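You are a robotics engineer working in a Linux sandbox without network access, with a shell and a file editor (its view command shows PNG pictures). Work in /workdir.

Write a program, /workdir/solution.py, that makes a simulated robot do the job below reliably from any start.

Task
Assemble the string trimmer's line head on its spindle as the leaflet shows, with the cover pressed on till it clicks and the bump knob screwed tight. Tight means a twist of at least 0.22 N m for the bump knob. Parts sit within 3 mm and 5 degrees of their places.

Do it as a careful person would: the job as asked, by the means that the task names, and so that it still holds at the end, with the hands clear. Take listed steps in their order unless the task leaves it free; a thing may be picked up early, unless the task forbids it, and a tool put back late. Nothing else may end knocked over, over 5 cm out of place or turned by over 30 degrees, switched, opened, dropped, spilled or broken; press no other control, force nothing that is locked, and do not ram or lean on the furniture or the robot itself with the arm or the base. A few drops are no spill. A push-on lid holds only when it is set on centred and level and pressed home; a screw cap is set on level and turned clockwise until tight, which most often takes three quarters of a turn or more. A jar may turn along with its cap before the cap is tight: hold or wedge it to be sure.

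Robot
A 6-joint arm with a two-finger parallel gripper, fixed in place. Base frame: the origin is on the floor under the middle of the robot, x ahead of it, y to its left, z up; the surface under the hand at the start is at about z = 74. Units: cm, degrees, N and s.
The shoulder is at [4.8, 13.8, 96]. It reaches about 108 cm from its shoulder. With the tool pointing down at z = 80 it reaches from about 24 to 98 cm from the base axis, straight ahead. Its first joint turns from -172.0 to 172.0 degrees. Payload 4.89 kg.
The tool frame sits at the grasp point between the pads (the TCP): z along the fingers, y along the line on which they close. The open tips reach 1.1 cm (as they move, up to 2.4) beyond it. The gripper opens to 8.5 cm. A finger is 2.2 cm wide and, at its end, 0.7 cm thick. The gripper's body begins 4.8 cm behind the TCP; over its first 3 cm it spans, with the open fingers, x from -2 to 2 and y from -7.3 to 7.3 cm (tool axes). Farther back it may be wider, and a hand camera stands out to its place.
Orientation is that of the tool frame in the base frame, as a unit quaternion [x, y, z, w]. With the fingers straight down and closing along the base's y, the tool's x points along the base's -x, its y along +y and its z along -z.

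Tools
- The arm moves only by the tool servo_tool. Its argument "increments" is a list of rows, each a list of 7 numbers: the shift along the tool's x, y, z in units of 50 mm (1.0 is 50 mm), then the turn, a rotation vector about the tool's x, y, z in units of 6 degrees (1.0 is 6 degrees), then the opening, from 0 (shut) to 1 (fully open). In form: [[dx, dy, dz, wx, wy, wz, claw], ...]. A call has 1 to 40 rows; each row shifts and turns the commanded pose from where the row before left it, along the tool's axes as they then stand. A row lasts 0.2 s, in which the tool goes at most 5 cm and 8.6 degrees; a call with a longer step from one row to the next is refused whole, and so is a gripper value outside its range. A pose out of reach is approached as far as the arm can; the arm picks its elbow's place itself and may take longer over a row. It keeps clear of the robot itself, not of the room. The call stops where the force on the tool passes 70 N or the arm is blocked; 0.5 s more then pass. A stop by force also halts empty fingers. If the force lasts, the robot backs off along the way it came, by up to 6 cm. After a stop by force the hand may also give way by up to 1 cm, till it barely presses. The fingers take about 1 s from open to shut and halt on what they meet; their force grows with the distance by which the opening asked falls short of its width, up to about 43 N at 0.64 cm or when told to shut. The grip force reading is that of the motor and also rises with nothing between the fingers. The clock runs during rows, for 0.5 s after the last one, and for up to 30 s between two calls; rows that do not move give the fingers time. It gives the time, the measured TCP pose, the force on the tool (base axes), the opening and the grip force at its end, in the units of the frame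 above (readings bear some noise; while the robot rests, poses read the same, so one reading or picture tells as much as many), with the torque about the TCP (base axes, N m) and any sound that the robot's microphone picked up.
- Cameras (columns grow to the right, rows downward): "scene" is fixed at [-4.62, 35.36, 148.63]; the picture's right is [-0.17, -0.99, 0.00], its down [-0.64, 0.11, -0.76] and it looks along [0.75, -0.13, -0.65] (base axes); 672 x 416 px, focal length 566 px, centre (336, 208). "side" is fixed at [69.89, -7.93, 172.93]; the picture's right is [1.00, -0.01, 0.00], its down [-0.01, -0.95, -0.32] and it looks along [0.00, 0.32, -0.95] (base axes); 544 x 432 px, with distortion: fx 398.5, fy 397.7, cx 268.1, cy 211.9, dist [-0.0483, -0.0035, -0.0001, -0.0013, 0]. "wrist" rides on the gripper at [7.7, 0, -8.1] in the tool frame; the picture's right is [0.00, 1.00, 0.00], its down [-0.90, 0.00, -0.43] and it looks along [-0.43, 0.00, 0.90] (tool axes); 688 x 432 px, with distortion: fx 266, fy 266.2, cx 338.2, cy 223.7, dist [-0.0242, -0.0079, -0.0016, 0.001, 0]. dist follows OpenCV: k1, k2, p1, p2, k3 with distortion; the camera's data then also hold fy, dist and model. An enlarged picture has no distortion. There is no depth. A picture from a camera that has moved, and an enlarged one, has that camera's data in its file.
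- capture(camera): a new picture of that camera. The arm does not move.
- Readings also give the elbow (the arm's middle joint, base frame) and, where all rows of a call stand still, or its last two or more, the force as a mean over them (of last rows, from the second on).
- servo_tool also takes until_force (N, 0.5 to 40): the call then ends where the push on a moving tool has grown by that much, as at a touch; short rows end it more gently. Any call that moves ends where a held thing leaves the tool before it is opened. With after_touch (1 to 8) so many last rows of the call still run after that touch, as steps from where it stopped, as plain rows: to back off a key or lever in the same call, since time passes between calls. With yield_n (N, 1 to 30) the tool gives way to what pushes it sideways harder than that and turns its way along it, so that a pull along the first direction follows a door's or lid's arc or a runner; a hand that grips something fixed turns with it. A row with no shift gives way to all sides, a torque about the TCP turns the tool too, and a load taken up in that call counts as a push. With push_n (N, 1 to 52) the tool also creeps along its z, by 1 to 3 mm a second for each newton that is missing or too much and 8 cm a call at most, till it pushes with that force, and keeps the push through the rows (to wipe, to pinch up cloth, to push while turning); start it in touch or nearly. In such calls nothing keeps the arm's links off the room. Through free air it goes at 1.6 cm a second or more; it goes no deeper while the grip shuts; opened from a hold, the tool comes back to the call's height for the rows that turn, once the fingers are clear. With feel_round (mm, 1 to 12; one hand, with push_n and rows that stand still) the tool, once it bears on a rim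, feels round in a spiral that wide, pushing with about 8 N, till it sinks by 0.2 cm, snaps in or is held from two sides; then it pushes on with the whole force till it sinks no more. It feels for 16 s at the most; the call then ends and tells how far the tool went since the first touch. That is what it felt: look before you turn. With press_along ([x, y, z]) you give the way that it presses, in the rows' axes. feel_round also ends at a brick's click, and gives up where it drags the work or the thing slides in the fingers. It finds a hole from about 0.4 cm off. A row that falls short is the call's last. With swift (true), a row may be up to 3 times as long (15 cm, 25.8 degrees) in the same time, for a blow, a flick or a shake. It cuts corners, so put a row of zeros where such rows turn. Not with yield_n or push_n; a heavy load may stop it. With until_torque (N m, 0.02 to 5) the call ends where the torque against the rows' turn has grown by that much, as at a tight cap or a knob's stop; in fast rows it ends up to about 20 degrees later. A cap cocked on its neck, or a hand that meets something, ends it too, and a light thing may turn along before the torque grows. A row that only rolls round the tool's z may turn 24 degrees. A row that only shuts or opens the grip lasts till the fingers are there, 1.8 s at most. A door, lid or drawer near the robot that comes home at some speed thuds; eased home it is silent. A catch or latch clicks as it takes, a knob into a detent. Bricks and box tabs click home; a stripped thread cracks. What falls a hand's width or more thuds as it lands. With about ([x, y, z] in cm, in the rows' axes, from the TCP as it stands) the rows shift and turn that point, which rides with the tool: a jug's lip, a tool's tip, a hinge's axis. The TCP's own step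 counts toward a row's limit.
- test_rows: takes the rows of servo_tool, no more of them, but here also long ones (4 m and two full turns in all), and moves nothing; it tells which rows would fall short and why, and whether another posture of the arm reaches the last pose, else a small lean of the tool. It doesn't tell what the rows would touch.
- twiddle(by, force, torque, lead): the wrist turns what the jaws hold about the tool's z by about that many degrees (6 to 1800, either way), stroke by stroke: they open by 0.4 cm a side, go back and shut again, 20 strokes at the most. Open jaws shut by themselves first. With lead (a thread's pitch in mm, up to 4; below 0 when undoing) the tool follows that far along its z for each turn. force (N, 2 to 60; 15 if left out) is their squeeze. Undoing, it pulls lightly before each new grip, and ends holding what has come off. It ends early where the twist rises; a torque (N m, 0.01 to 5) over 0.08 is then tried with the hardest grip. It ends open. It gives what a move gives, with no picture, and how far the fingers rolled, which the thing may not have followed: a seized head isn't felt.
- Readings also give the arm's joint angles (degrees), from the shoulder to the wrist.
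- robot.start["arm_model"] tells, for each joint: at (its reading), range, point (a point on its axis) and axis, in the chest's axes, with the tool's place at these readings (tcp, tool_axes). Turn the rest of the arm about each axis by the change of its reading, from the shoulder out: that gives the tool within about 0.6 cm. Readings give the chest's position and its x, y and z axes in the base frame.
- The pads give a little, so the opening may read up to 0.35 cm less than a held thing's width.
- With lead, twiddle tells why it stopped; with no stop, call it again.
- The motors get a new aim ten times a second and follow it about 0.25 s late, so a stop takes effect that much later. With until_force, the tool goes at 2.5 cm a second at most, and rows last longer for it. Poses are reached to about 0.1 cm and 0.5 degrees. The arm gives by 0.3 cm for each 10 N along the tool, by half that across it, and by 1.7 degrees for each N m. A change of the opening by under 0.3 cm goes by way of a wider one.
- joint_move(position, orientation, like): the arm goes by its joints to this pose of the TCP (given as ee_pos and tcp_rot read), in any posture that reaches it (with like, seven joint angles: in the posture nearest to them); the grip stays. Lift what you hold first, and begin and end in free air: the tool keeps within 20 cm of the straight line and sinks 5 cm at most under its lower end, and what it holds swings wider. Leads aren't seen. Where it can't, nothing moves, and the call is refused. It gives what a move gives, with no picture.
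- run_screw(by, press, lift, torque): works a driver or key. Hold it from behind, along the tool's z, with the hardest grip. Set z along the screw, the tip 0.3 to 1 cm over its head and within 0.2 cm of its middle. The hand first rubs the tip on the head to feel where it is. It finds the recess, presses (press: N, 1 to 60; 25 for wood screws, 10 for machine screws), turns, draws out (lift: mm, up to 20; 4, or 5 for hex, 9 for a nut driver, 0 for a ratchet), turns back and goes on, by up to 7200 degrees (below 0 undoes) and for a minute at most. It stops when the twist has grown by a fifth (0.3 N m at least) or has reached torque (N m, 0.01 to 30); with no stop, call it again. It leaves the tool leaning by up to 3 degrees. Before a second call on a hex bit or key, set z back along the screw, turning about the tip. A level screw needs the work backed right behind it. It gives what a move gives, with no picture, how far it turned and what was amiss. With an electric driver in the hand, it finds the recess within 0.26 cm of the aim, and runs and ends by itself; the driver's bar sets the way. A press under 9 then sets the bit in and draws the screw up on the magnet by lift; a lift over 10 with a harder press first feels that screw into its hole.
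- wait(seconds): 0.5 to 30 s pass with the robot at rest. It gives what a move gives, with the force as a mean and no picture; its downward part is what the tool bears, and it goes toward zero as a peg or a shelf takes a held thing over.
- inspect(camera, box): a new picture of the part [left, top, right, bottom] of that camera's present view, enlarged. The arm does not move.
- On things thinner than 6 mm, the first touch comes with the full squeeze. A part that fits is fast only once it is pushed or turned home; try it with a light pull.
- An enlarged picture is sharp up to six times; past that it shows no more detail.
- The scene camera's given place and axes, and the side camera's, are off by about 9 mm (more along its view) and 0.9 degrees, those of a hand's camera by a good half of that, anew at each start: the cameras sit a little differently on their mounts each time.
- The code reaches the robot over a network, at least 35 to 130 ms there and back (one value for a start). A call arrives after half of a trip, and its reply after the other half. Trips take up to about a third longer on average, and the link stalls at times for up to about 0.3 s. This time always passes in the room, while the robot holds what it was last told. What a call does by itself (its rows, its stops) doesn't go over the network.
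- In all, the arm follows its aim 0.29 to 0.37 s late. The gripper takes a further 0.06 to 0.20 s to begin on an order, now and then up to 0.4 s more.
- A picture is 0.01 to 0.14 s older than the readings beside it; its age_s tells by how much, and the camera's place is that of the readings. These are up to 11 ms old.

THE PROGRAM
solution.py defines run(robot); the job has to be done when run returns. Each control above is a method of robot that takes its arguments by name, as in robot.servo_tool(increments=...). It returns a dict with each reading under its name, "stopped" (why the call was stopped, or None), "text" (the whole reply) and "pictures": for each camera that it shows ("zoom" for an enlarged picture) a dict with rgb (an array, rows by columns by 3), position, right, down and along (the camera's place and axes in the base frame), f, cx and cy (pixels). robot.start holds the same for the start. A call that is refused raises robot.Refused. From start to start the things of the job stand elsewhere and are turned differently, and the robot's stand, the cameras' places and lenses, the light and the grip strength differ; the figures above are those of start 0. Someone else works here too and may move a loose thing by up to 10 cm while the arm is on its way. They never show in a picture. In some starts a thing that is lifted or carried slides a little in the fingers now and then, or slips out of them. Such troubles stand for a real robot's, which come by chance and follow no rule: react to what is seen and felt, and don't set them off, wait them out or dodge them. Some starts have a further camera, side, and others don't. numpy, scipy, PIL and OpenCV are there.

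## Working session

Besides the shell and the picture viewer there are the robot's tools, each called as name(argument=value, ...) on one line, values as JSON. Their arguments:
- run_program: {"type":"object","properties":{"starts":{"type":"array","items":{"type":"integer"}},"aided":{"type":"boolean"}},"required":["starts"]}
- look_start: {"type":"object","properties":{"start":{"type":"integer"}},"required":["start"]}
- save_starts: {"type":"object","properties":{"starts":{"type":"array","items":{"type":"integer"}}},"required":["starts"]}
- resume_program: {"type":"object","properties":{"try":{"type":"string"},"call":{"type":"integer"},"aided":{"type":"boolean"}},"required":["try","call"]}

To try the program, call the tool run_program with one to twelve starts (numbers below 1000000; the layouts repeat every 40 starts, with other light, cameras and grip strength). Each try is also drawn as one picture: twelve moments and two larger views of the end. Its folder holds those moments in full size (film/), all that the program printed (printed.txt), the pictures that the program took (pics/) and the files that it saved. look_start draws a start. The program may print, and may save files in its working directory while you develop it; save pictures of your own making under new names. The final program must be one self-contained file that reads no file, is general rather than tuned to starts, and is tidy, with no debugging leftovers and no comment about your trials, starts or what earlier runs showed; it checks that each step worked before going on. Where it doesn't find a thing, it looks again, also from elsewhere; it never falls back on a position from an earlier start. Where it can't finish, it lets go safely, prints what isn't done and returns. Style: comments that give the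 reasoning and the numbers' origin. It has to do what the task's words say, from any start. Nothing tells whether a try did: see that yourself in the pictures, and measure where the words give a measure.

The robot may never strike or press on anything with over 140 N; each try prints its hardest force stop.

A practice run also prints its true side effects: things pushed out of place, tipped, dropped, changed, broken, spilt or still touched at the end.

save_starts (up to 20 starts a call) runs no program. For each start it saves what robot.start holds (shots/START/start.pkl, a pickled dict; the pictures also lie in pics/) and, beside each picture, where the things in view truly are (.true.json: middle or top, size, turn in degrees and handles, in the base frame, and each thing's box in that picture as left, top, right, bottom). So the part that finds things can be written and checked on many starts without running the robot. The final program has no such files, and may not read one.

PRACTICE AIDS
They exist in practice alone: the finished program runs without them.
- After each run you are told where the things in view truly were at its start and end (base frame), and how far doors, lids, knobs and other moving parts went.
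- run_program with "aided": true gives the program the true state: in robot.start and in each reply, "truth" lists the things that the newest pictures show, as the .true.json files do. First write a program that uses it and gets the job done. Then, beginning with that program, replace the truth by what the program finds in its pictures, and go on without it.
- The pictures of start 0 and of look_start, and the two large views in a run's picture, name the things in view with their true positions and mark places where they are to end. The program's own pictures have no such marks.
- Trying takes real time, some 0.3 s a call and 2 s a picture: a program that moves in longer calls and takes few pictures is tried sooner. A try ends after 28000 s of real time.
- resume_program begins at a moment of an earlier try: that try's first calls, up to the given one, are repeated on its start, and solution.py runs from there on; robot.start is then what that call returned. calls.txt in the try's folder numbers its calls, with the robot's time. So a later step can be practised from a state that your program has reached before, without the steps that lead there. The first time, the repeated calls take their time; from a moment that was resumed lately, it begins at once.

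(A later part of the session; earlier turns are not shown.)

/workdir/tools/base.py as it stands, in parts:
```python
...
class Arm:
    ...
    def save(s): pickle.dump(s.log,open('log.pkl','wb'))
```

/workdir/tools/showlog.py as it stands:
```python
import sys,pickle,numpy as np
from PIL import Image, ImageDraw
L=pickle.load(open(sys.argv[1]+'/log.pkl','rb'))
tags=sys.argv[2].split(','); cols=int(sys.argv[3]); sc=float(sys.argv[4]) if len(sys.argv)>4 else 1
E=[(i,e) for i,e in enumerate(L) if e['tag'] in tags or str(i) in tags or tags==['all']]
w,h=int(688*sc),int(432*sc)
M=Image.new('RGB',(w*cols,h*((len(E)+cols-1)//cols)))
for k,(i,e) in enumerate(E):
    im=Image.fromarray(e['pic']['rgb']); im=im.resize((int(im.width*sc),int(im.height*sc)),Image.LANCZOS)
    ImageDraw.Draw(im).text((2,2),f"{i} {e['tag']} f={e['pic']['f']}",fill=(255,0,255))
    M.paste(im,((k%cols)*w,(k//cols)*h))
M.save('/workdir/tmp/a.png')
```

run_program(starts=[0], aided=true)

```text
start 0: the program ran to its end; ended at 70 s after 65 calls; force stops 0; side effects: none; picture: runs/004_start0/film.png
truly, at the start (base frame, cm): line head housing middle [49.9, 53.3, 76.1], turned -137.0 degrees; line eyelet middle [43.3, 29.8, 75.0], turned -74.0 degrees; line eyelet middle [56.4, 48.3, 75.0], turned -54.0 degrees; feed spring middle [58.6, 25.0, 74.7], turned 82.0 degrees; wound line spool middle [80.5, 3.8, 76.0], turned -39.0 degrees; spool cover middle [84.0, 23.7, 75.0], turned -58.0 degrees; bump knob middle [67.5, 11.9, 75.1], turned -142.0 degrees
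truly, at the end (base frame, cm): line head housing middle [49.9, 53.3, 76.1], turned -137.0 degrees; line eyelet middle [43.3, 29.8, 75.0], turned -74.0 degrees; line eyelet middle [56.4, 48.3, 75.0], turned -54.0 degrees; feed spring middle [58.6, 25.0, 74.7], turned 82.0 degrees; wound line spool middle [80.5, 3.8, 76.0], turned -39.0 degrees; spool cover middle [84.0, 23.7, 75.0], turned -58.0 degrees; bump knob middle [67.5, 11.9, 75.1], turned -142.0 degrees; leaflet middle [92.3, 47.5, 87.3], turned -46.0 degrees
 None
go [43.56 29.63 97.  ] err [ 0.1   0.16 -0.04] [-0.03 -0.11  0.  ] t 33.1 F [-0.4, -0.4, -0.2] T [0.05, -0.03, 0.0] w 8.5 None
go [58.6 25.  97. ] err [-0.13 -0.14 -0.03] [0.   0.34 0.  ] t 34.9 F [0.5, 0.2, -0.6] T [0.02, 0.0, 0.0] w 8.5 None
go [63.05 25.   85.9 ] err [ 0.24 -0.1   0.07] [-0.42 -0.07 -0.52] t 36.4 F [0.4, -0.3, 0.3] T [0.01, 0.0, 0.02] w 8.5 None
go [55.31 24.42 83.48] err [-0.11  0.02 -0.08] [ 0.39 -0.02  0.23] t 38.9 F [0.5, 0.1, 0.5] T [0.03, 0.01, 0.01] w 8.5 None
go [55.2  24.44 97.  ] err [-0.11 -0.07  0.04] [-0.05  0.21  0.12] t 40.4 F [-0.7, 0.3, -0.9] T [0.0, -0.02, -0.02] w 8.5 None
go [67.5 11.9 97. ] err [ 0.07  0.1  -0.14] [ 0.19 -0.18  0.13] t 42.5 F [-0.4, -0.4, -0.2] T [0.01, 0.03, -0.02] w 8.5 None
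go [70.91 14.76 86.3 ] err [-0.03  0.1   0.23] [-0.24  0.21  0.02] t 44.0 F [-0.5, -0.1, -0.9] T [0.02, 0.0, 0.0] w 8.5 None
go [64.94  9.75 83.88] err [ 0.05 -0.14 -0.03] [ 0.02 -0.52 -0.23] t 46.5 F [0.3, 0.3, 0.2] T [0.01, -0.04, 0.0] w 8.5 None
go [64.99  9.61 97.  ] err [-0.05  0.06 -0.09] [-0.04  0.1   0.01] t 48.0 F [0.1, -0.3, -0.3] T [0.03, -0.02, -0.01] w 8.5 None
go [80.5  3.8 97. ] err [0.04 0.15 0.02] [0.35 0.37 0.13] t 49.8 F [0.3, 0.6, 0.2] T [0.0, 0.01, 0.01] w 8.5 None
go [83.88  6.63 88.2 ] err [ 0.12 -0.04 -0.13] [-0.41 -0.36 -0.06] t 51.3 F [0.4, 0.5, -0.4] T [-0.01, -0.01, -0.01] w 8.5 None
go [74.38  1.57 87.22] err [-0.06 -0.25  0.05] [ 0.36 -0.15  0.02] t 53.8 F [-0.5, -0.2, 0.0] T [-0.02, -0.02, -0.02] w 8.5 None
go [74.32  1.32 97.  ] err [0.07 0.12 0.  ] [-0.02  0.11  0.01] t 55.1 F [0.1, 0.7, -0.1] T [0.02, -0.04, -0.02] w 8.5 None
go [84.  23.7 97. ] err [-0.07 -0.03 -0.12] [-0.21  0.14  0.1 ] t 57.5 F [-0.3, -0.2, -1.3] T [0.01, -0.01, -0.02] w 8.5 None
go [85.69 26.63 91.4 ] err [ 0.01 -0.06 -0.06] [ 0.15  0.02 -0.02] t 58.8 F [0.0, -0.1, 0.7] T [-0.01, 0.01, 0.0] w 8.5 None
go [86.39 17.14 88.1 ] err [-0.04  0.08  0.17] [-0.17 -0.24 -0.32] t 61.7 F [0.0, -0.1, -0.3] T [-0.02, -0.01, 0.0] w 8.5 None
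go [ 86.35  17.22 100.  ] err [ 0.29 -0.04 -0.07] [-0.1   0.14  0.37] t 63.0 F [-0.3, -0.9, -0.4] T [-0.01, 0.0, 0.0] w 8.5 None
go [60. 15. 98.] err [16.52  1.31  1.24] [ -4.44  25.56 -97.78] t 65.5 F [0.6, -0.5, 0.8] T [0.01, 0.0, 0.0] w 8.5 None
go [60. 15. 98.] err [16.56  1.45  1.24] [ -27.28   22.68 -175.25] t 66.5 F [-0.1, -0.5, -0.7] T [-0.02, -0.03, 0.01] w 8.5 None
grip 0 0.01 31.7 [76.49, 16.45, 99.23] [0.0, 0.3, -0.6] 68.4
grip 2.5 2.47 0.0 [76.49, 16.44, 99.23] [0.5, 0.5, 0.2] 70.0
```

```bash
cd /workdir && head -20 runs/004_start0/printed.txt; python3 tools/showlog.py runs/004_start0 housing,slot 3 0.95; mv tmp/a.png tmp/b.png; python3 tools/showlog.py runs/004_start0 eyelet,spring,knob,spool,cover 3 0.95; mv tmp/a.png tmp/c.png; python3 tools/showlog.py runs/004_start0 hand 3 0.8; python3 - <<'EOF'
import pickle
L=pickle.load(open('/workdir/runs/004_start0/log.pkl','rb'))
for e in L:
    if e['tag']=='hand': print(e['r']['text']); print(e['r'].keys()); break
EOF
```

```text
go [50.47 17.17 97.  ] err [0.09 0.01 0.13] [0. 0. 0.] t 1.5 F [0.0, 0.3, -0.1] T [-0.01, 0.01, 0.0] w 8.5 None
go [49.9 53.3 97. ] err [-0.44  0.11 -0.2 ] [ 0.04 -0.11 -0.23] t 4.3 F [-0.7, -0.1, 0.0] T [-0.01, 0.0, 0.0] w 8.5 None
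go [52.07 55.47 90.62] err [ 0.14 -0.01  0.07] [-0.16  0.26  0.35] t 5.5 F [0.5, -0.7, -0.3] T [0.01, 0.0, 0.0] w 8.5 None
go [50.68 52.52 89.03] err [ 0.21 -0.17 -0.07] [ 0.11 -0.04 -0.13] t 9.2 F [0.1, -0.4, 1.1] T [-0.02, 0.02, -0.01] w 8.5 None
go [45.43 53.3  88.28] err [-0.01  0.02  0.13] [-0.11 -0.18 -0.02] t 11.8 F [0.2, -1.4, 0.1] T [0.0, 0.01, -0.01] w 8.5 None
go [52.77 49.88 88.28] err [ 0.03  0.01 -0.06] [ 0.09 -0.09  0.31] t 16.6 F [-0.1, 0.1, 0.8] T [-0.01, -0.01, 0.0] w 8.5 None
go [52.8  49.89 97.  ] err [0.09 0.12 0.17] [-0.01  0.03 -0.15] t 18.1 F [-0.4, 0.6, 0.7] T [0.03, -0.02, 0.0] w 8.5 None
go [43.3 29.8 97. ] err [-0.06  0.02 -0.13] [-0.11 -0.02 -0.02] t 22.1 F [-1.2, 0.6, -0.4] T [0.03, 0.01, -0.03] w 8.5 None
go [47.74 31.07 82.21] err [-0.14  0.11 -0.25] [ 0.15 -0.01  0.09] t 23.8 F [0.9, 0.3, -0.4] T [-0.03, 0.03, -0.01] w 8.5 None
go [43.55 29.87 82.76] err [ 0.1  -0.15  0.17] [ 0.12  0.14 -0.22] t 25.7 F [0.9, 0.4, -0.2] T [0.0, 0.02, 0.03] w 8.5 None
go [42.82 31.49 82.56] err [-0.08  0.03  0.04] [-0.23 -0.06  0.12] t 29.2 F [-0.1, -0.5, -0.5] T [-0.04, 0.03, 0.03] w 8.5 None
go [43.53 29.67 82.76] err [ 0.03 -0.04  0.06] [0.33 0.01 0.17] t 31.6 F [0.2, -0.4, 0.3] T [-0.01, 0.01, -0.01] w 8.5 None
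go [43.56 29.63 97.  ] err [ 0.1   0.16 -0.04] [-0.03 -0.11  0.  ] t 33.1 F [-0.4, -0.4, -0.2] T [0.05, -0.03, 0.0] w 8.5 None
go [58.6 25.  97. ] err [-0.13 -0.14 -0.03] [0.   0.34 0.  ] t 34.9 F [0.5, 0.2, -0.6] T [0.02, 0.0, 0.0] w 8.5 None
go [63.05 25.   85.9 ] err [ 0.24 -0.1   0.07] [-0.42 -0.07 -0.52] t 36.4 F [0.4, -0.3, 0.3] T [0.01, 0.0, 0.02] w 8.5 None
go [55.31 24.42 83.48] err [-0.11  0.02 -0.08] [ 0.39 -0.02  0.23] t 38.9 F [0.5, 0.1, 0.5] T [0.03, 0.01, 0.01] w 8.5 None
go [55.2  24.44 97.  ] err [-0.11 -0.07  0.04] [-0.05  0.21  0.12] t 40.4 F [-0.7, 0.3, -0.9] T [0.0, -0.02, -0.02] w 8.5 None
go [67.5 11.9 97. ] err [ 0.07  0.1  -0.14] [ 0.19 -0.18  0.13] t 42.5 F [-0.4, -0.4, -0.2] T [0.01, 0.03, -0.02] w 8.5 None
go [70.91 14.76 86.3 ] err [-0.03  0.1   0.23] [-0.24  0.21  0.02] t 44.0 F [-0.5, -0.1, -0.9] T [0.02, 0.0, 0.0] w 8.5 None
go [64.94  9.75 83.88] err [ 0.05 -0.14 -0.03] [ 0.02 -0.52 -0.23] t 46.5 F [0.3, 0.3, 0.2] T [0.01, -0.04, 0.0] w 8.5 None
time: 65.5
ee_pos: [76.52, 16.31, 99.24]
tcp_rot: [0.977, -0.079, -0.162, -0.114]
wrist_force: [0.6, -0.5, 0.8]
ft_torque: [0.01, 0.0, 0.0]
gripper_width: 8.5
gripper_force: 0.0
joint angles: [-2.3, 42.5, 0.0, 51.3, 75.2, 76.3, -175.3]
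elbow: [34.96, -0.87, 127.04]
out of reach, approached as far as the arm can: row 9 (row 9: joint 6 at its end (1 is at the shoulder); short by 0.5 cm and 3.0 degrees)
joints allow a turn about the tool's z of: [350.0, 0.0]
chest position: [0.01, 0.0, 96.0]
chest axes: [[1.0, 0.0, 0.0], [0.0, 1.0, 0.0], [0.0, 0.0, 1.0]]
dict_keys(['stopped', 'text', 'time', 'ee_pos', 'tcp_rot', 'wrist_force', 'ft_torque', 'gripper_width', 'gripper_force', 'joint angles', 'elbow', 'out of reach, approached as far as the arm can', "joints allow a turn about the tool's z of", 'chest position', 'chest axes', 'truth'])
```

View /workdir/tmp/b.png

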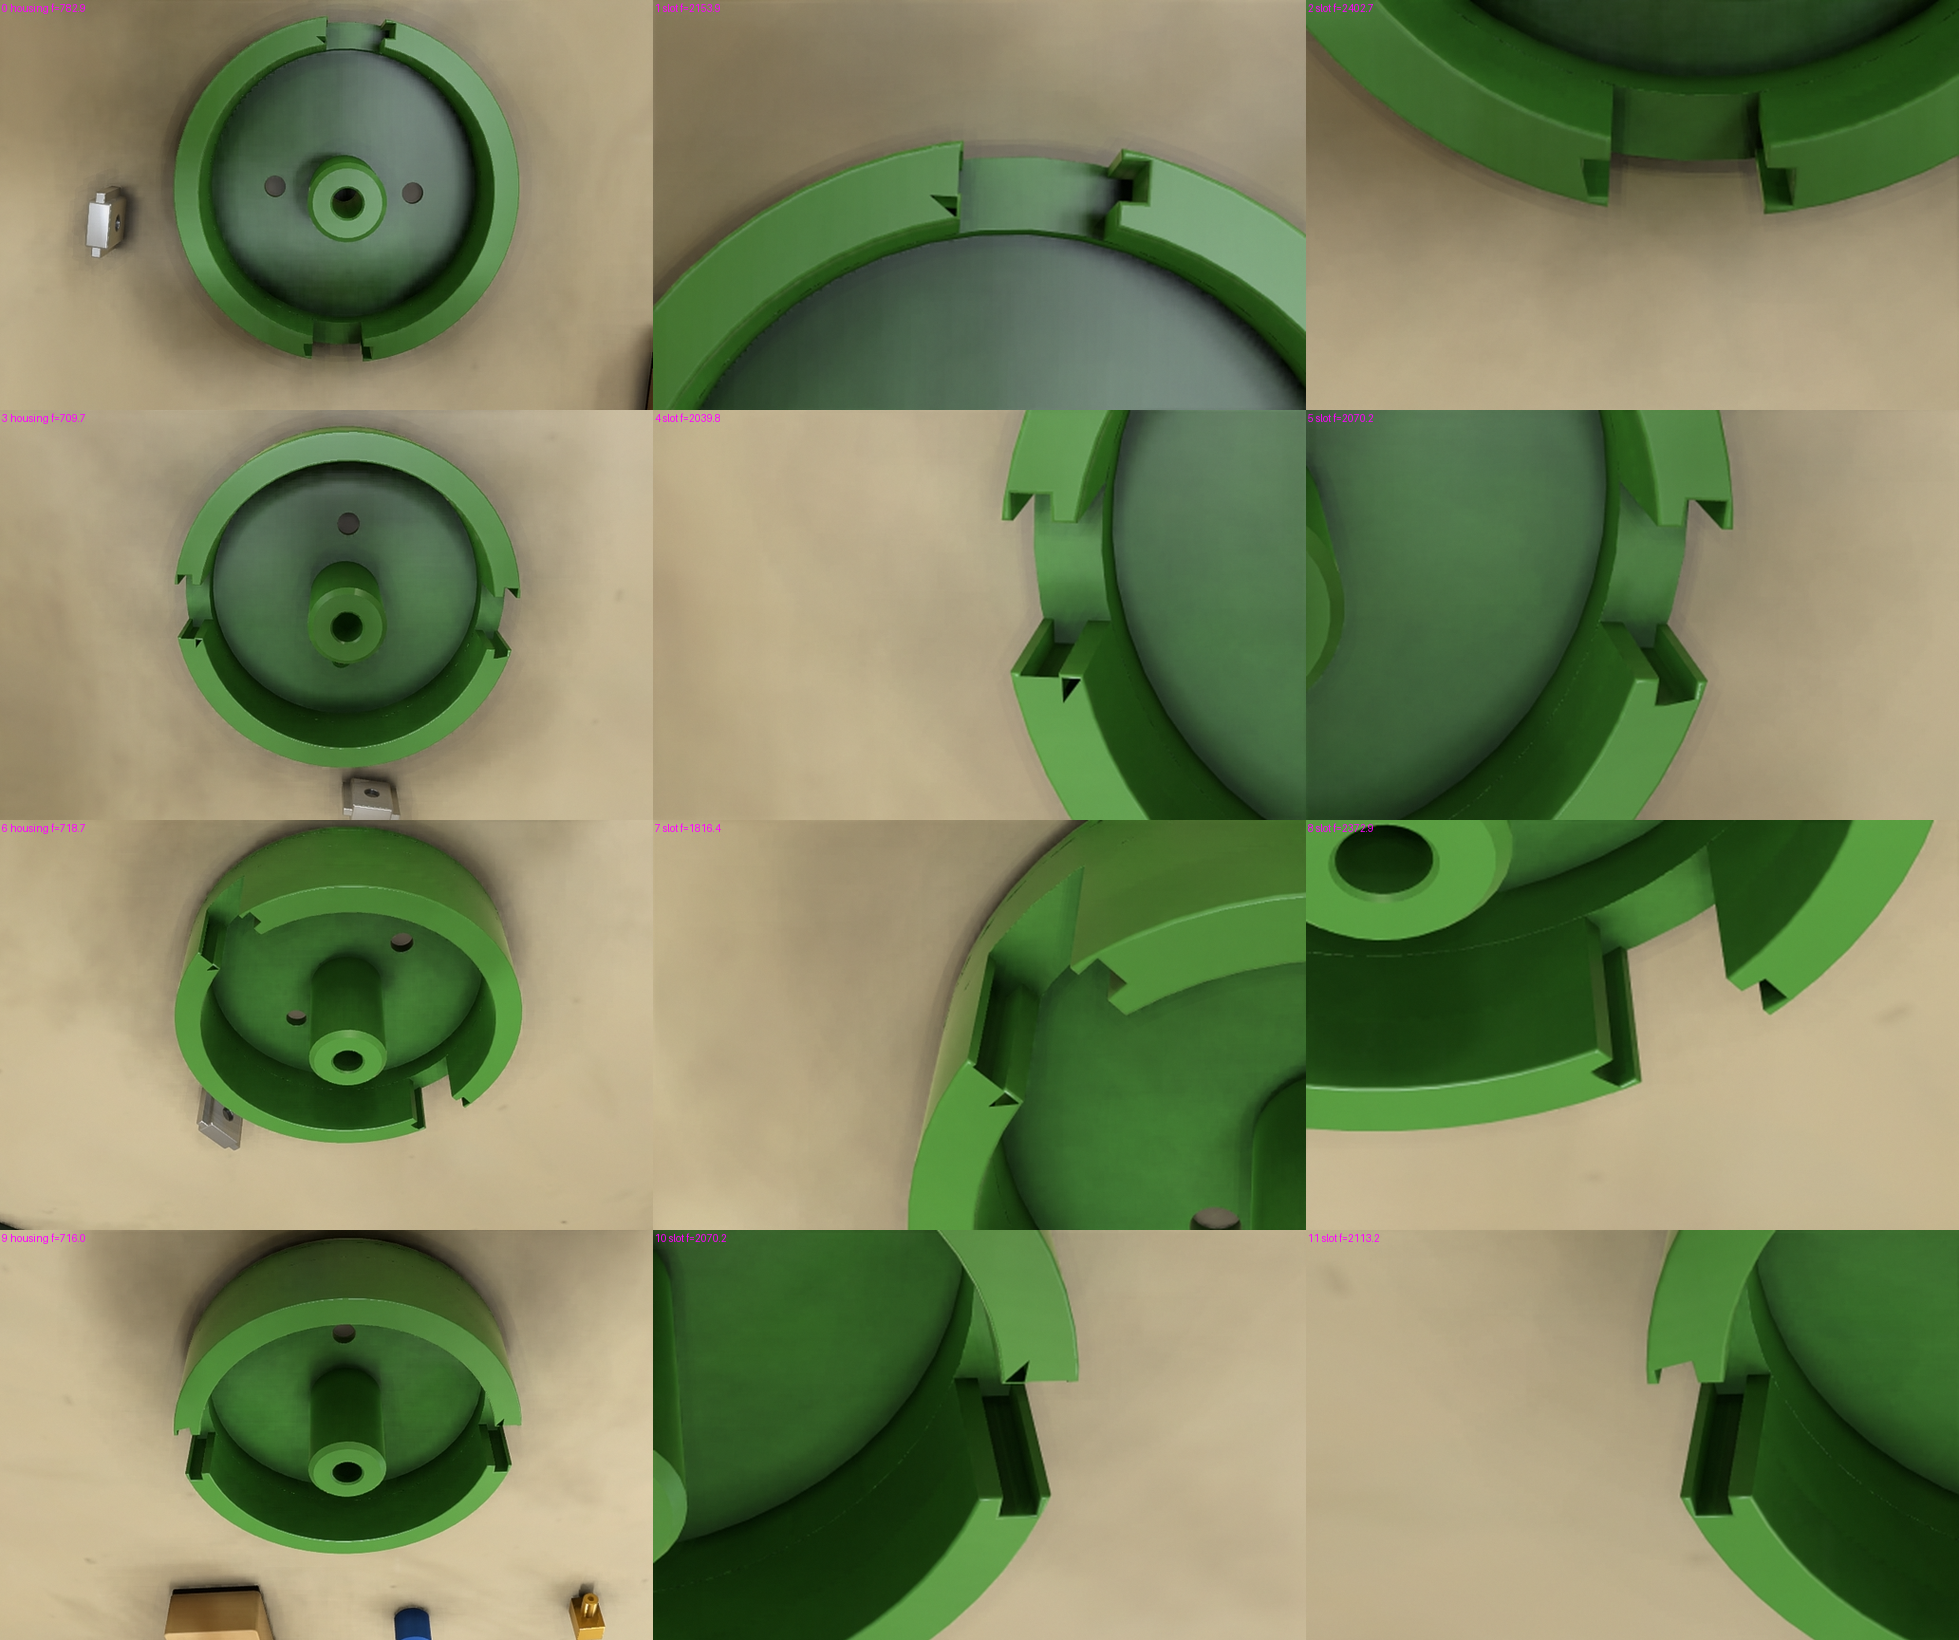

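View /workdir/tmp/c.png

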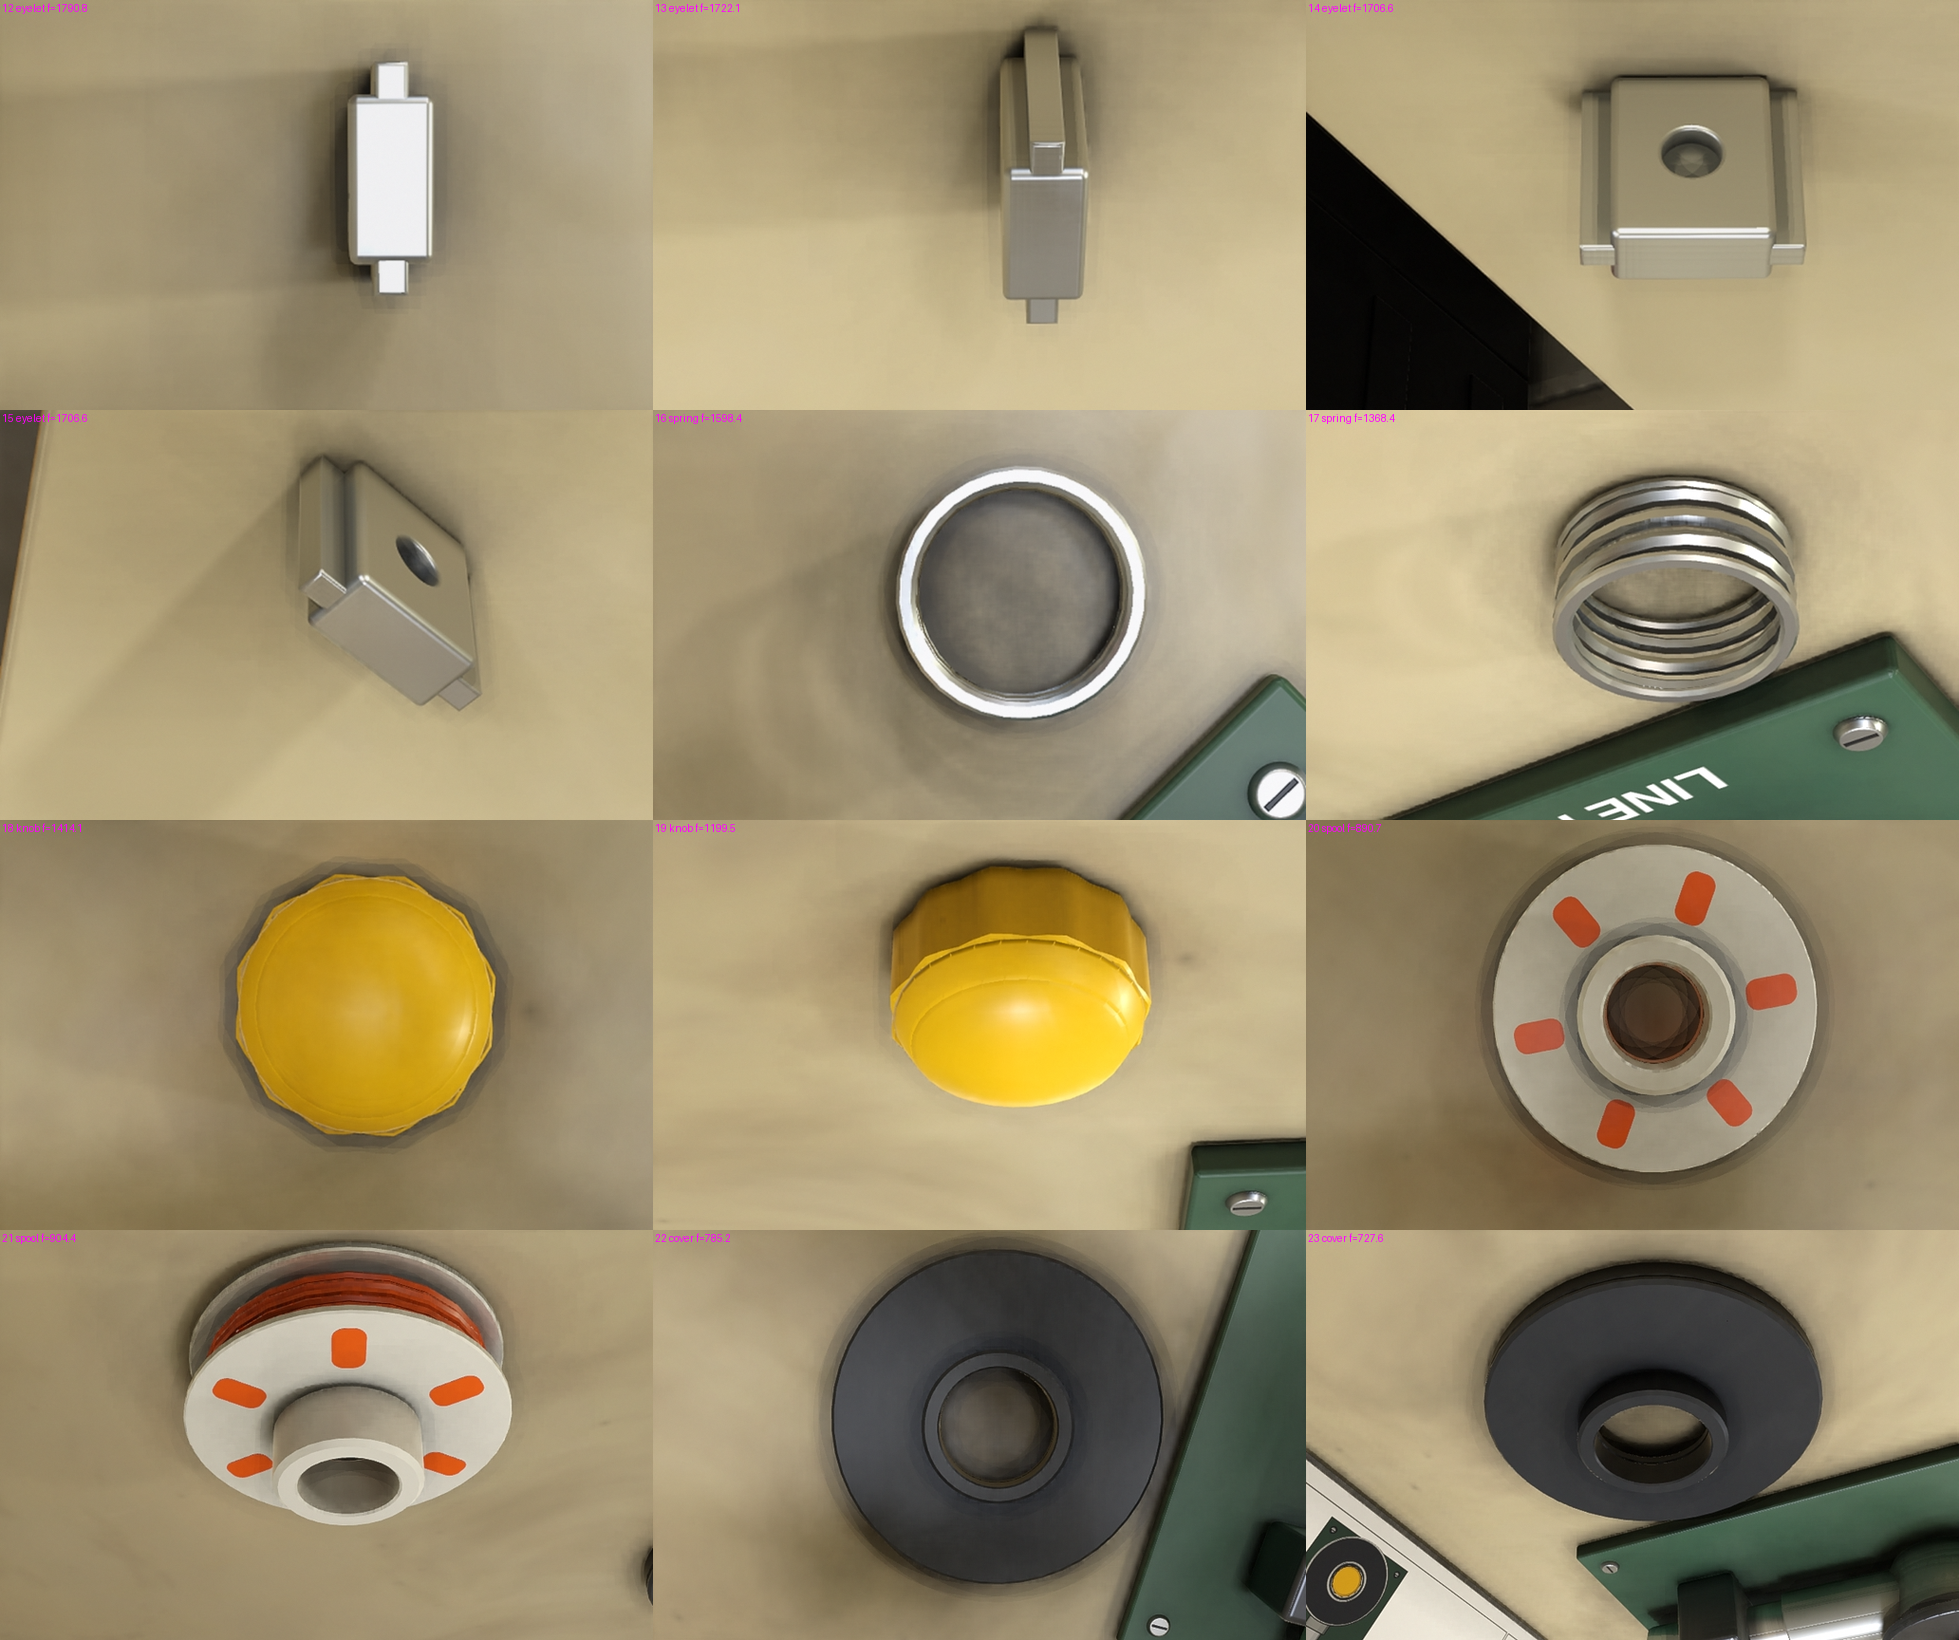

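View /workdir/tmp/a.png

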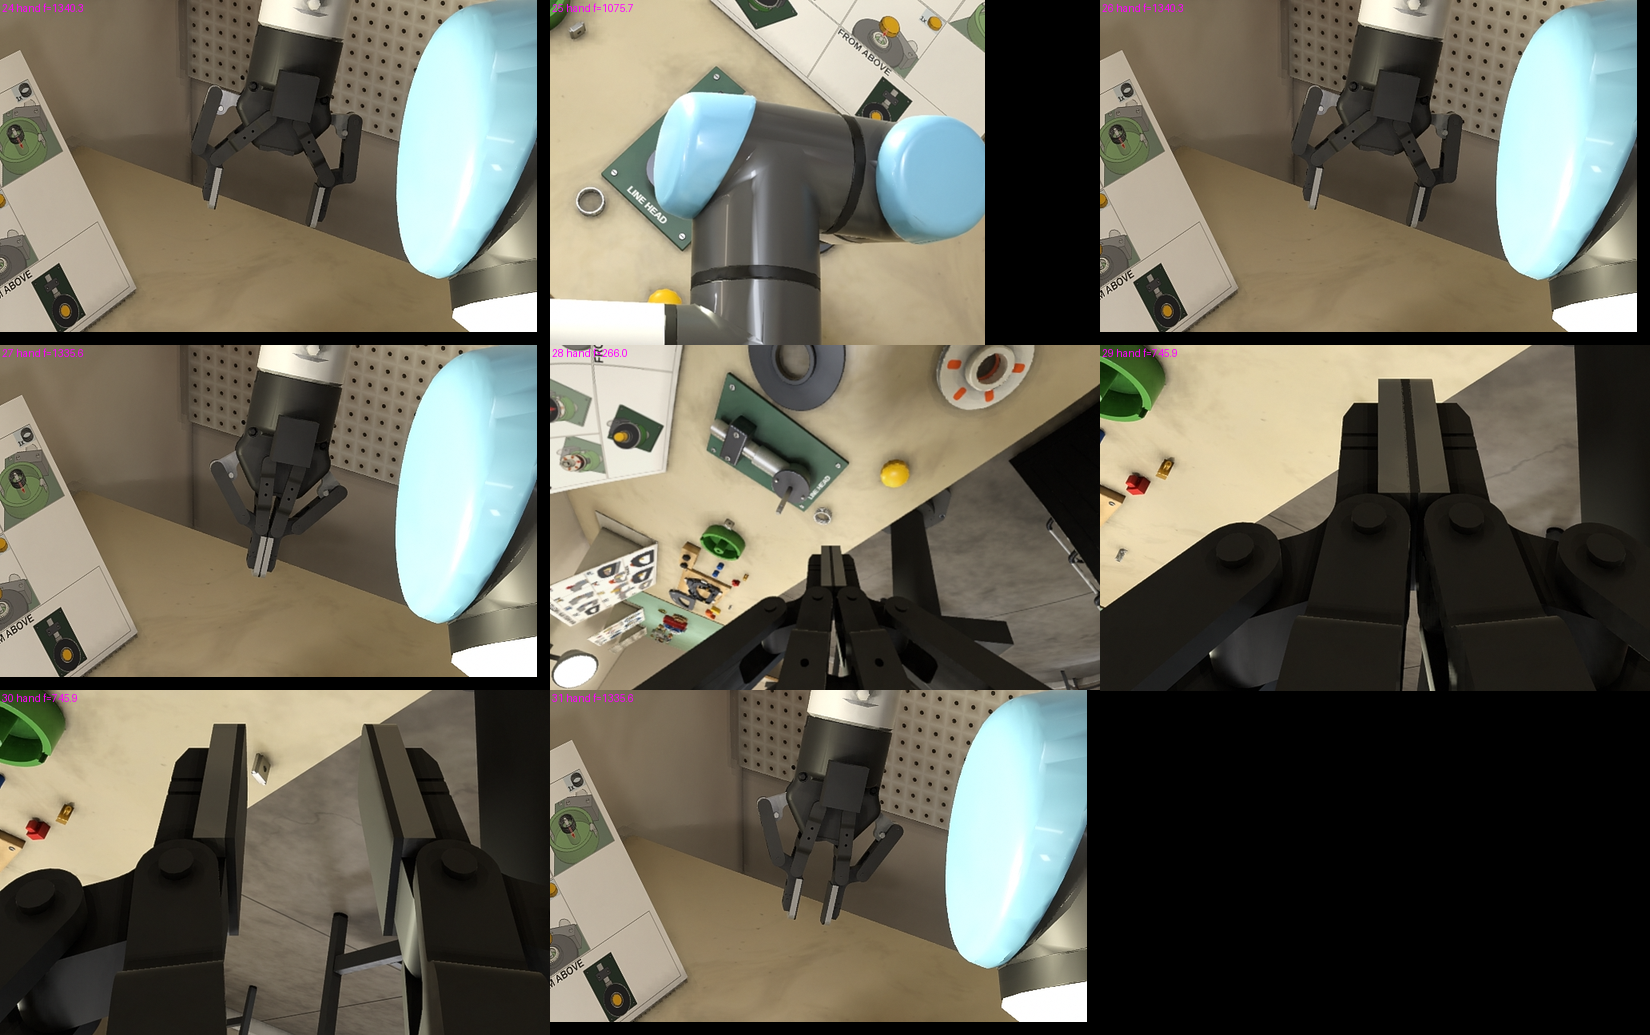

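```bash
cd /workdir && cat > tools/vis.py <<'EOF'
import numpy as np, cv2, pickle
from scipy.spatial.transform import Rotation as Rot
from scipy.optimize import least_squares
from scipy.ndimage import map_coordinates
from PIL import Image
class Cam:
    def __init__(s,pic,mount=None):
        s.pic=pic; s.rgb=pic['rgb']
        A=np.array([pic['right'],pic['down'],pic['along']],float).T
        U,_,V=np.linalg.svd(A); s.A0=U@V; s.p0=np.array(pic['position'],float)
        s.f=pic['f']; s.fy=pic.get('fy',s.f); s.c=np.array([pic['cx'],pic['cy']]); s.dist=pic.get('dist')
        s.set(np.zeros(6) if mount is None else mount); s._g=None; s.k=1
    def set(s,m):
        s.p=s.p0+s.A0@m[:3]; s.A=s.A0@Rot.from_rotvec(m[3:6]).as_matrix(); s.k=1+m[6] if len(m)>6 else 1; return s
    def proj(s,P):
        q=(np.asarray(P)-s.p)@s.A
        return q[...,:2]/q[...,2:]*[s.f,s.fy]*s.k+s.c-0.5
    def ray(s,uv):
        uv=np.asarray(uv,float); d=(uv+0.5-s.c)/[s.f,s.fy]/s.k
        return np.concatenate([d,np.ones_like(d[...,:1])],-1)@s.A.T
    def hit(s,uv,z):
        d=s.ray(uv); return s.p+d*((z-s.p[2])/d[...,2:])
    @property
    def g(s):
        if s._g is None: s._g=cv2.GaussianBlur(s.rgb.astype(np.float32),(0,0),0.8)
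        return s._g
def search(cam,P,T,reach):
    uv=cam.proj(P); t=cam.proj(P+0.01*T)-uv; t/=np.linalg.norm(t,axis=1,keepdims=True)+1e-12
    n=np.c_[-t[:,1],t[:,0]]
    s=np.arange(-reach-1,reach+1.01,0.5)
    prof=0
    for k in (-2,-1,0,1,2):
        X=(uv[:,None]+s[None,:,None]*n[:,None]+k*t[:,None]).astype(np.float32)
        prof=prof+cv2.remap(cam.g,X[...,0],X[...,1],cv2.INTER_CUBIC,borderMode=cv2.BORDER_REPLICATE)/5
    g=np.linalg.norm(prof[:,2:]-prof[:,:-2],axis=2); s=s[1:-1]
    pk=(g[:,1:-1]>=g[:,:-2])&(g[:,1:-1]>=g[:,2:])
    sc=g[:,1:-1]*pk*np.exp(-0.5*(s[1:-1]/(0.7*reach))**2)
    i=sc.argmax(1)+1; r=np.arange(len(i))
    a,b,c=g[r,i-1],g[r,i],g[r,i+1]
    off=s[i]+0.5*np.clip(0.5*(a-c)/(a-2*b+c-1e-9),-1,1)
    H,W=cam.rgb.shape[:2]
    ok=(sc.max(1)>2)&(uv[:,0]>3)&(uv[:,1]>3)&(uv[:,0]<W-4)&(uv[:,1]<H-4)
    return uv+off[:,None]*n,n,ok
def circ(r,z,n=60,c=(0,0),a0=0,a1=360):
    a=np.radians(a0+(a1-a0)*(np.arange(n)+0.5)/n)
    return np.c_[c[0]+r*np.cos(a),c[1]+r*np.sin(a),np.full(n,z),-np.sin(a),np.cos(a),0*a]
def seg(a,b,n=20,m=0.08):
    a=np.array(a,float);b=np.array(b,float); t=np.linspace(m,1-m,n)[:,None]
    return np.c_[a+t*(b-a),np.tile((b-a)/np.linalg.norm(b-a),(n,1))]
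def limbs(r,z0,z1,eye,n=12,c=(0,0)):
    d=np.hypot(eye[0]-c[0],eye[1]-c[1]); a=np.arctan2(eye[1]-c[1],eye[0]-c[0]); h=np.arccos(min(r/d,1))
    return np.vstack([seg([c[0]+r*np.cos(b),c[1]+r*np.sin(b),z0],[c[0]+r*np.cos(b),c[1]+r*np.sin(b),z1],n) for b in (a-h,a+h)])
def Rz(a): return Rot.from_euler('z',a,degrees=True).as_matrix()
def fit(cams,model,x,free,reaches=(12,6,3,2),prior=None,verbose=True):
    x=dict(x)
    for reach in reaches:
        obs=[]
        for i,c in enumerate(cams):
            P,T,v=model(x,i,c); uv,n,ok=search(c,P,T,reach); obs.append((uv,n,ok&v))
        def res(v):
            y=dict(x); y.update(zip(free,v)); out=[]
            for i,c in enumerate(cams):
                P,T,_=model(y,i,c); uv,n,ok=obs[i]
                out.append(((c.proj(P)-uv)*n).sum(1)[ok])
            if prior: out.append(prior(y))
            return np.concatenate(out)
        r=least_squares(res,[x[k] for k in free],loss='cauchy',f_scale=reach/4,x_scale='jac',max_nfev=25)
        x.update(zip(free,r.x))
        if verbose: print(reach,'median',np.median(abs(r.fun)).round(3),'n',len(r.fun))
    return x
def draw(cams,model,x,out,cols=3,sc=1):
    ims=[]
    for i,c in enumerate(cams):
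        P,T,v=model(x,i,c); im=np.zeros((440,690,3),np.uint8); h=min(440,c.rgb.shape[0]); im[:h,:c.rgb.shape[1]]=c.rgb[:h]
        for u in c.proj(P)[v]: cv2.circle(im,(int(u[0]*16),int(u[1]*16)),12,(255,0,255),-1,cv2.LINE_AA,4)
        ims.append(im)
    while len(ims)%cols: ims.append(ims[0]*0)
    M=np.vstack([np.hstack(ims[i:i+cols]) for i in range(0,len(ims),cols)])
    Image.fromarray(cv2.resize(M,None,fx=sc,fy=sc,interpolation=cv2.INTER_AREA)).save(out)
EOF
cat > tools/m_fix.py <<'EOF'
import sys; sys.path.insert(0,'/workdir/tools')
from vis import *
np.set_printoptions(precision=3,suppress=True,linewidth=160)
L=pickle.load(open('/workdir/runs/003_start0/log.pkl','rb'))
F=[e for e in L if e['tag']=='fix']
cams=[Cam(e['pic']) for e in F]
# hand-read points (montage coords, scale .9, tiles 619x388): screws FL,FR,BL,BR, pin front, pin back, tip
N=None
pts=[[(433,122),(234,122),(411,379),(248,379),(335,173),N,(338,256)],
[(977,56),(840,197),(1168,264),(1032,370),(929,173),(989,232),(965,240)],
[(1497,68),(1504,256),(1817,68),(1781,256),(1530,190),(1619,190),(1579,227)],
[(203,536),(336,668),N,(560,458),(292,594),(356,530),(326,575)],
[(976,457),(843,594),(1172,665),N,(930,548),(992,611),(968,586)],
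[(1671,600),(1540,462),(1477,766),(1346,664),(1590,578),(1528,636),(1560,650)],
[(374,1062),(379,875),(94,1064),(73,877),(350,984),(263,984),(306,1003)],
[(1050,899),(855,898),(1023,1144),(870,1143),(955,950),N,(959,1034)],
[(1675,893),(1466,892),(1633,1081),(1493,1081),(1572,971),N,(1573,1081)],
[(288,1222),(249,1371),(600,1296),N,(296,1372),(379,1386),(341,1465)]]
obs=[(i,j,(np.array(p)-[619*(i%3),388*(i//3)])/0.9) for i,r in enumerate(pts) for j,p in enumerate(r) if p]
z=[75,75,75,75,80,80,86]
X0=np.array([cams[1].hit([o[2] for o in obs if o[0]==1 and o[1]==j][0],z[j]) for j in range(7)])
def res(v):
    X=v[6:].reshape(-1,3)
    return np.concatenate([cams[i].set(v[:6]).proj(X[j])-uv for i,j,uv in obs])
r=least_squares(res,np.r_[np.zeros(6),X0.ravel()])
print(r.x[:3],np.degrees(r.x[3:6]),r.fun.std()); X=r.x[6:].reshape(-1,3); print(X)
d=X[2]+X[3]-X[0]-X[1]; yaw=np.degrees(np.arctan2(d[1],d[0])); print(yaw); print((X-[*X[6,:2],0])@Rz(yaw))
c=cams[1].set(r.x[:6])
for p in [(977,25),(816,195),(1191,262)]: print((c.hit((np.array(p)-[619,0])/0.9,74.8)-[*X[6,:2],0])@Rz(yaw))
for p in [(959,145),(905,200)]: print((c.hit((np.array(p)-[619,0])/0.9,X[4,2]-0.5)-[*X[6,:2],0])@Rz(yaw))
EOF
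python3 tools/m_fix.py
```

```text
[-0.641  0.219 -0.663] [-0.355  0.008 -0.123] 0.4746116948691221
[[61.337 28.519 74.794]
 [69.622 20.242 74.788]
 [74.226 41.471 74.734]
 [82.526 33.187 74.746]
 [66.842 25.744 79.202]
 [70.26  29.177 79.202]
 [68.552 27.461 84.744]]
45.11438094645749
[[-4.341  5.859 74.794]
 [-4.359 -5.853 74.788]
 [13.931  5.867 74.734]
 [13.919 -5.86  74.746]
 [-2.423  0.    79.202]
 [ 2.422  0.001 79.202]
 [ 0.     0.    84.744]]
[-5.509  6.945 74.8  ]
[-5.482 -6.808 74.8  ]
[14.853  7.001 74.8  ]
[-2.198  2.131 78.702]
[-2.117 -2.134 78.702]
```

```bash
cd /workdir && cat > tools/m_fix2.py <<'EOF'
import sys; sys.path.insert(0,'/workdir/tools')
from vis import *
np.set_printoptions(precision=3,suppress=True,linewidth=160)
L=pickle.load(open('/workdir/runs/003_start0/log.pkl','rb'))
F=[e for e in L if e['tag'] in('fix','disc')]
mode=sys.argv[1]
cams=[Cam(e['pic']) for e in F]
if mode=='ee':
    for c,e in zip(cams,F):
        R=Rot.from_quat(e['r']['tcp_rot']).as_matrix(); c.p0=e['r']['ee_pos']+R@[7.7,0,-8.06]; c.A0=R@np.array([[0,1,0],[-0.90288,0,-0.4299],[-0.4299,0,0.90288]]).T
def hidden(P,eye,cyl=(),box=()):
    t=np.linspace(0.15,14,140); d=eye-P; d/=np.linalg.norm(d,axis=1,keepdims=True)
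    Q=P[:,None]+t[None,:,None]*d[:,None]; h=np.zeros(len(P),bool)
    for r,z0,z1 in cyl: h|=((np.hypot(Q[...,0],Q[...,1])<r)&(Q[...,2]>z0)&(Q[...,2]<z1)).any(1)
    for lo,hi in box: h|=((Q>lo)&(Q<hi)).all(2).any(1)
    return h
cache={}
def model(x,i,c):
    m=np.array([x[f'm{k}'] for k in range(7)]); m[:6]+=[x.get(f'v{i//2}_{k}',0) for k in range(6)]
    c.set(m)
    R=Rz(x['yaw']); o=np.array([x['x'],x['y'],0]); eye=(c.p-o)@R
    a,b,w,z=x['a'],x['b'],x['w'],x['zp']
    E=[seg([a,-w,z],[a,w,z]),seg([b,-w,z],[b,w,z]),seg([a,w,z],[b,w,z],30),seg([a,-w,z],[b,-w,z],30),circ(x['rd'],x['zd']),limbs(x['rs'],x['zd']+0.3,83,eye),circ(x['rt'],x['zt'],12)]
    E=np.vstack(E)
    if i not in cache: cache[i]=~hidden(E[:,:3],eye,[(2.9,74,78.5),(0.33,78,84.5)],[([2.9,-1.8,75],[16.5,1.8,78]),([9.5,-3.5,74],[13,3.5,79])])
    return E[:,:3]@R.T+o,E[:,3:]@R.T,cache[i]
x=dict(x=68.55,y=27.46,yaw=45.1,a=-5.5,b=15,w=7,zp=74.6,rd=3,zd=78.7,rs=0.4,rt=0.28,zt=84.75,m0=-.641,m1=.219,m2=-.663,m3=-.0062,m4=0,m5=-.002,m6=0)
free=[k for k in x if k!='m6']
x=fit(cams,model,x,free,(8,4,3))
print({k:round(float(v),4) for k,v in x.items()})
x2=fit(cams,model,x,list(x),(3,))
print({k:round(float(v),4) for k,v in x2.items()})
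if mode=='cam':
    V=[f'v{i}_{k}' for i in range(10) for k in range(6)]
    x.update({k:0 for k in V})
    for i in range(10):
        y=fit(cams[2*i:2*i+2],lambda x,j,c:model(x,j+2*i,c),x,V[6*i:6*i+6],(3,2),verbose=False)
        v=np.array([y[k] for k in V[6*i:6*i+6]]); c=cams[2*i]
        e=F[2*i]; R=Rot.from_quat(e['r']['tcp_rot']).as_matrix()
        print(i,c.A0@v[:3],np.degrees(c.A0@v[3:]),'ee-cam',e['r']['ee_pos']+R@[7.7,0,-8.06]-c.p0, np.degrees(Rot.from_matrix(R@np.array([[0,1,0],[-0.90288,0,-0.4299],[-0.4299,0,0.90288]]).T@c.A0.T).as_rotvec()))
    draw(cams[2:20:3],lambda x,j,c:model(x,2+3*j,c),x,'/workdir/tmp/a.png')
EOF
python3 tools/m_fix2.py cam; python3 tools/m_fix2.py ee
```

```text
8 median 0.296 n 3150
4 median 0.264 n 3145
3 median 0.246 n 3140
{'x': 68.5613, 'y': 27.468, 'yaw': 44.655, 'a': -5.5709, 'b': 15.1086, 'w': 7.0501, 'zp': 74.5339, 'rd': 3.0336, 'zd': 78.8401, 'rs': 0.4008, 'rt': 0.2971, 'zt': 84.8334, 'm0': -0.5434, 'm1': 0.2079, 'm2': -0.5896, 'm3': -0.006, 'm4': -0.0035, 'm5': 0.0042, 'm6': 0.0}
3 median 0.244 n 3141
{'x': 68.5616, 'y': 27.4706, 'yaw': 44.6607, 'a': -5.5851, 'b': 15.1496, 'w': 7.0684, 'zp': 74.5309, 'rd': 3.0409, 'zd': 78.8373, 'rs': 0.4016, 'rt': 0.2975, 'zt': 84.8477, 'm0': -0.5432, 'm1': 0.207, 'm2': -0.5565, 'm3': -0.0063, 'm4': -0.0035, 'm5': 0.0042, 'm6': -0.0035}
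0 [-0.135 -0.147 -0.077] [ 0.279 -0.261 -0.032] ee-cam [0.042 0.068 0.01 ] [ 0.055 -0.015  0.129]
1 [-0.021 -0.051 -0.022] [ 0.1   -0.031 -0.014] ee-cam [-0.026  0.108 -0.016] [ 0.006 -0.082 -0.077]
2 [ 0.099 -0.003 -0.005] [ 0.     0.115 -0.144] ee-cam [ 0.063  0.061 -0.016] [ 0.093  0.02  -0.064]
3 [0.021 0.001 0.064] [0.024 0.041 0.   ] ee-cam [0.001 0.083 0.032] [ 0.082 -0.079  0.006]
4 [ 0.047 -0.021  0.018] [ 0.028  0.101 -0.032] ee-cam [-0.022  0.095 -0.006] [0.089 0.036 0.009]
5 [-0.007 -0.017 -0.01 ] [ 0.047 -0.005 -0.044] ee-cam [0.062 0.069 0.019] [ 0.048 -0.025  0.102]
6 [0.046 0.037 0.032] [-0.079  0.067  0.03 ] ee-cam [ 0.043  0.047 -0.02 ] [ 0.117 -0.015 -0.028]
7 [-0.044 -0.051 -0.078] [ 0.156 -0.116 -0.004] ee-cam [0.009 0.099 0.012] [ 0.038  0.039 -0.077]
8 [-0.021  0.056  0.059] [-0.121  0.006 -0.03 ] ee-cam [0.036 0.101 0.03 ] [-0.011 -0.102  0.002]
9 [ 0.229 -0.181  0.192] [0.35  0.604 0.123] ee-cam [0.045 0.065 0.041] [ 0.123 -0.012 -0.052]
8 median 0.503 n 3141
4 median 0.443 n 3143
3 median 0.411 n 3141
{'x': 68.584, 'y': 27.5875, 'yaw': 44.9316, 'a': -5.5838, 'b': 15.1795, 'w': 7.0866, 'zp': 74.67, 'rd': 3.0414, 'zd': 79.0406, 'rs': 0.4011, 'rt': 0.2976, 'zt': 85.0384, 'm0': -0.6018, 'm1': 0.3489, 'm2': -0.8264, 'm3': -0.0047, 'm4': -0.0009, 'm5': -0.0006, 'm6': 0.0}
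3 median 0.404 n 3140
{'x': 68.5844, 'y': 27.5943, 'yaw': 44.9266, 'a': -5.6222, 'b': 15.2909, 'w': 7.1358, 'zp': 74.6674, 'rd': 3.06, 'zd': 79.0559, 'rs': 0.4033, 'rt': 0.2991, 'zt': 85.0787, 'm0': -0.5988, 'm1': 0.3424, 'm2': -0.7437, 'm3': -0.0059, 'm4': -0.0012, 'm5': -0.0005, 'm6': -0.0095}
```

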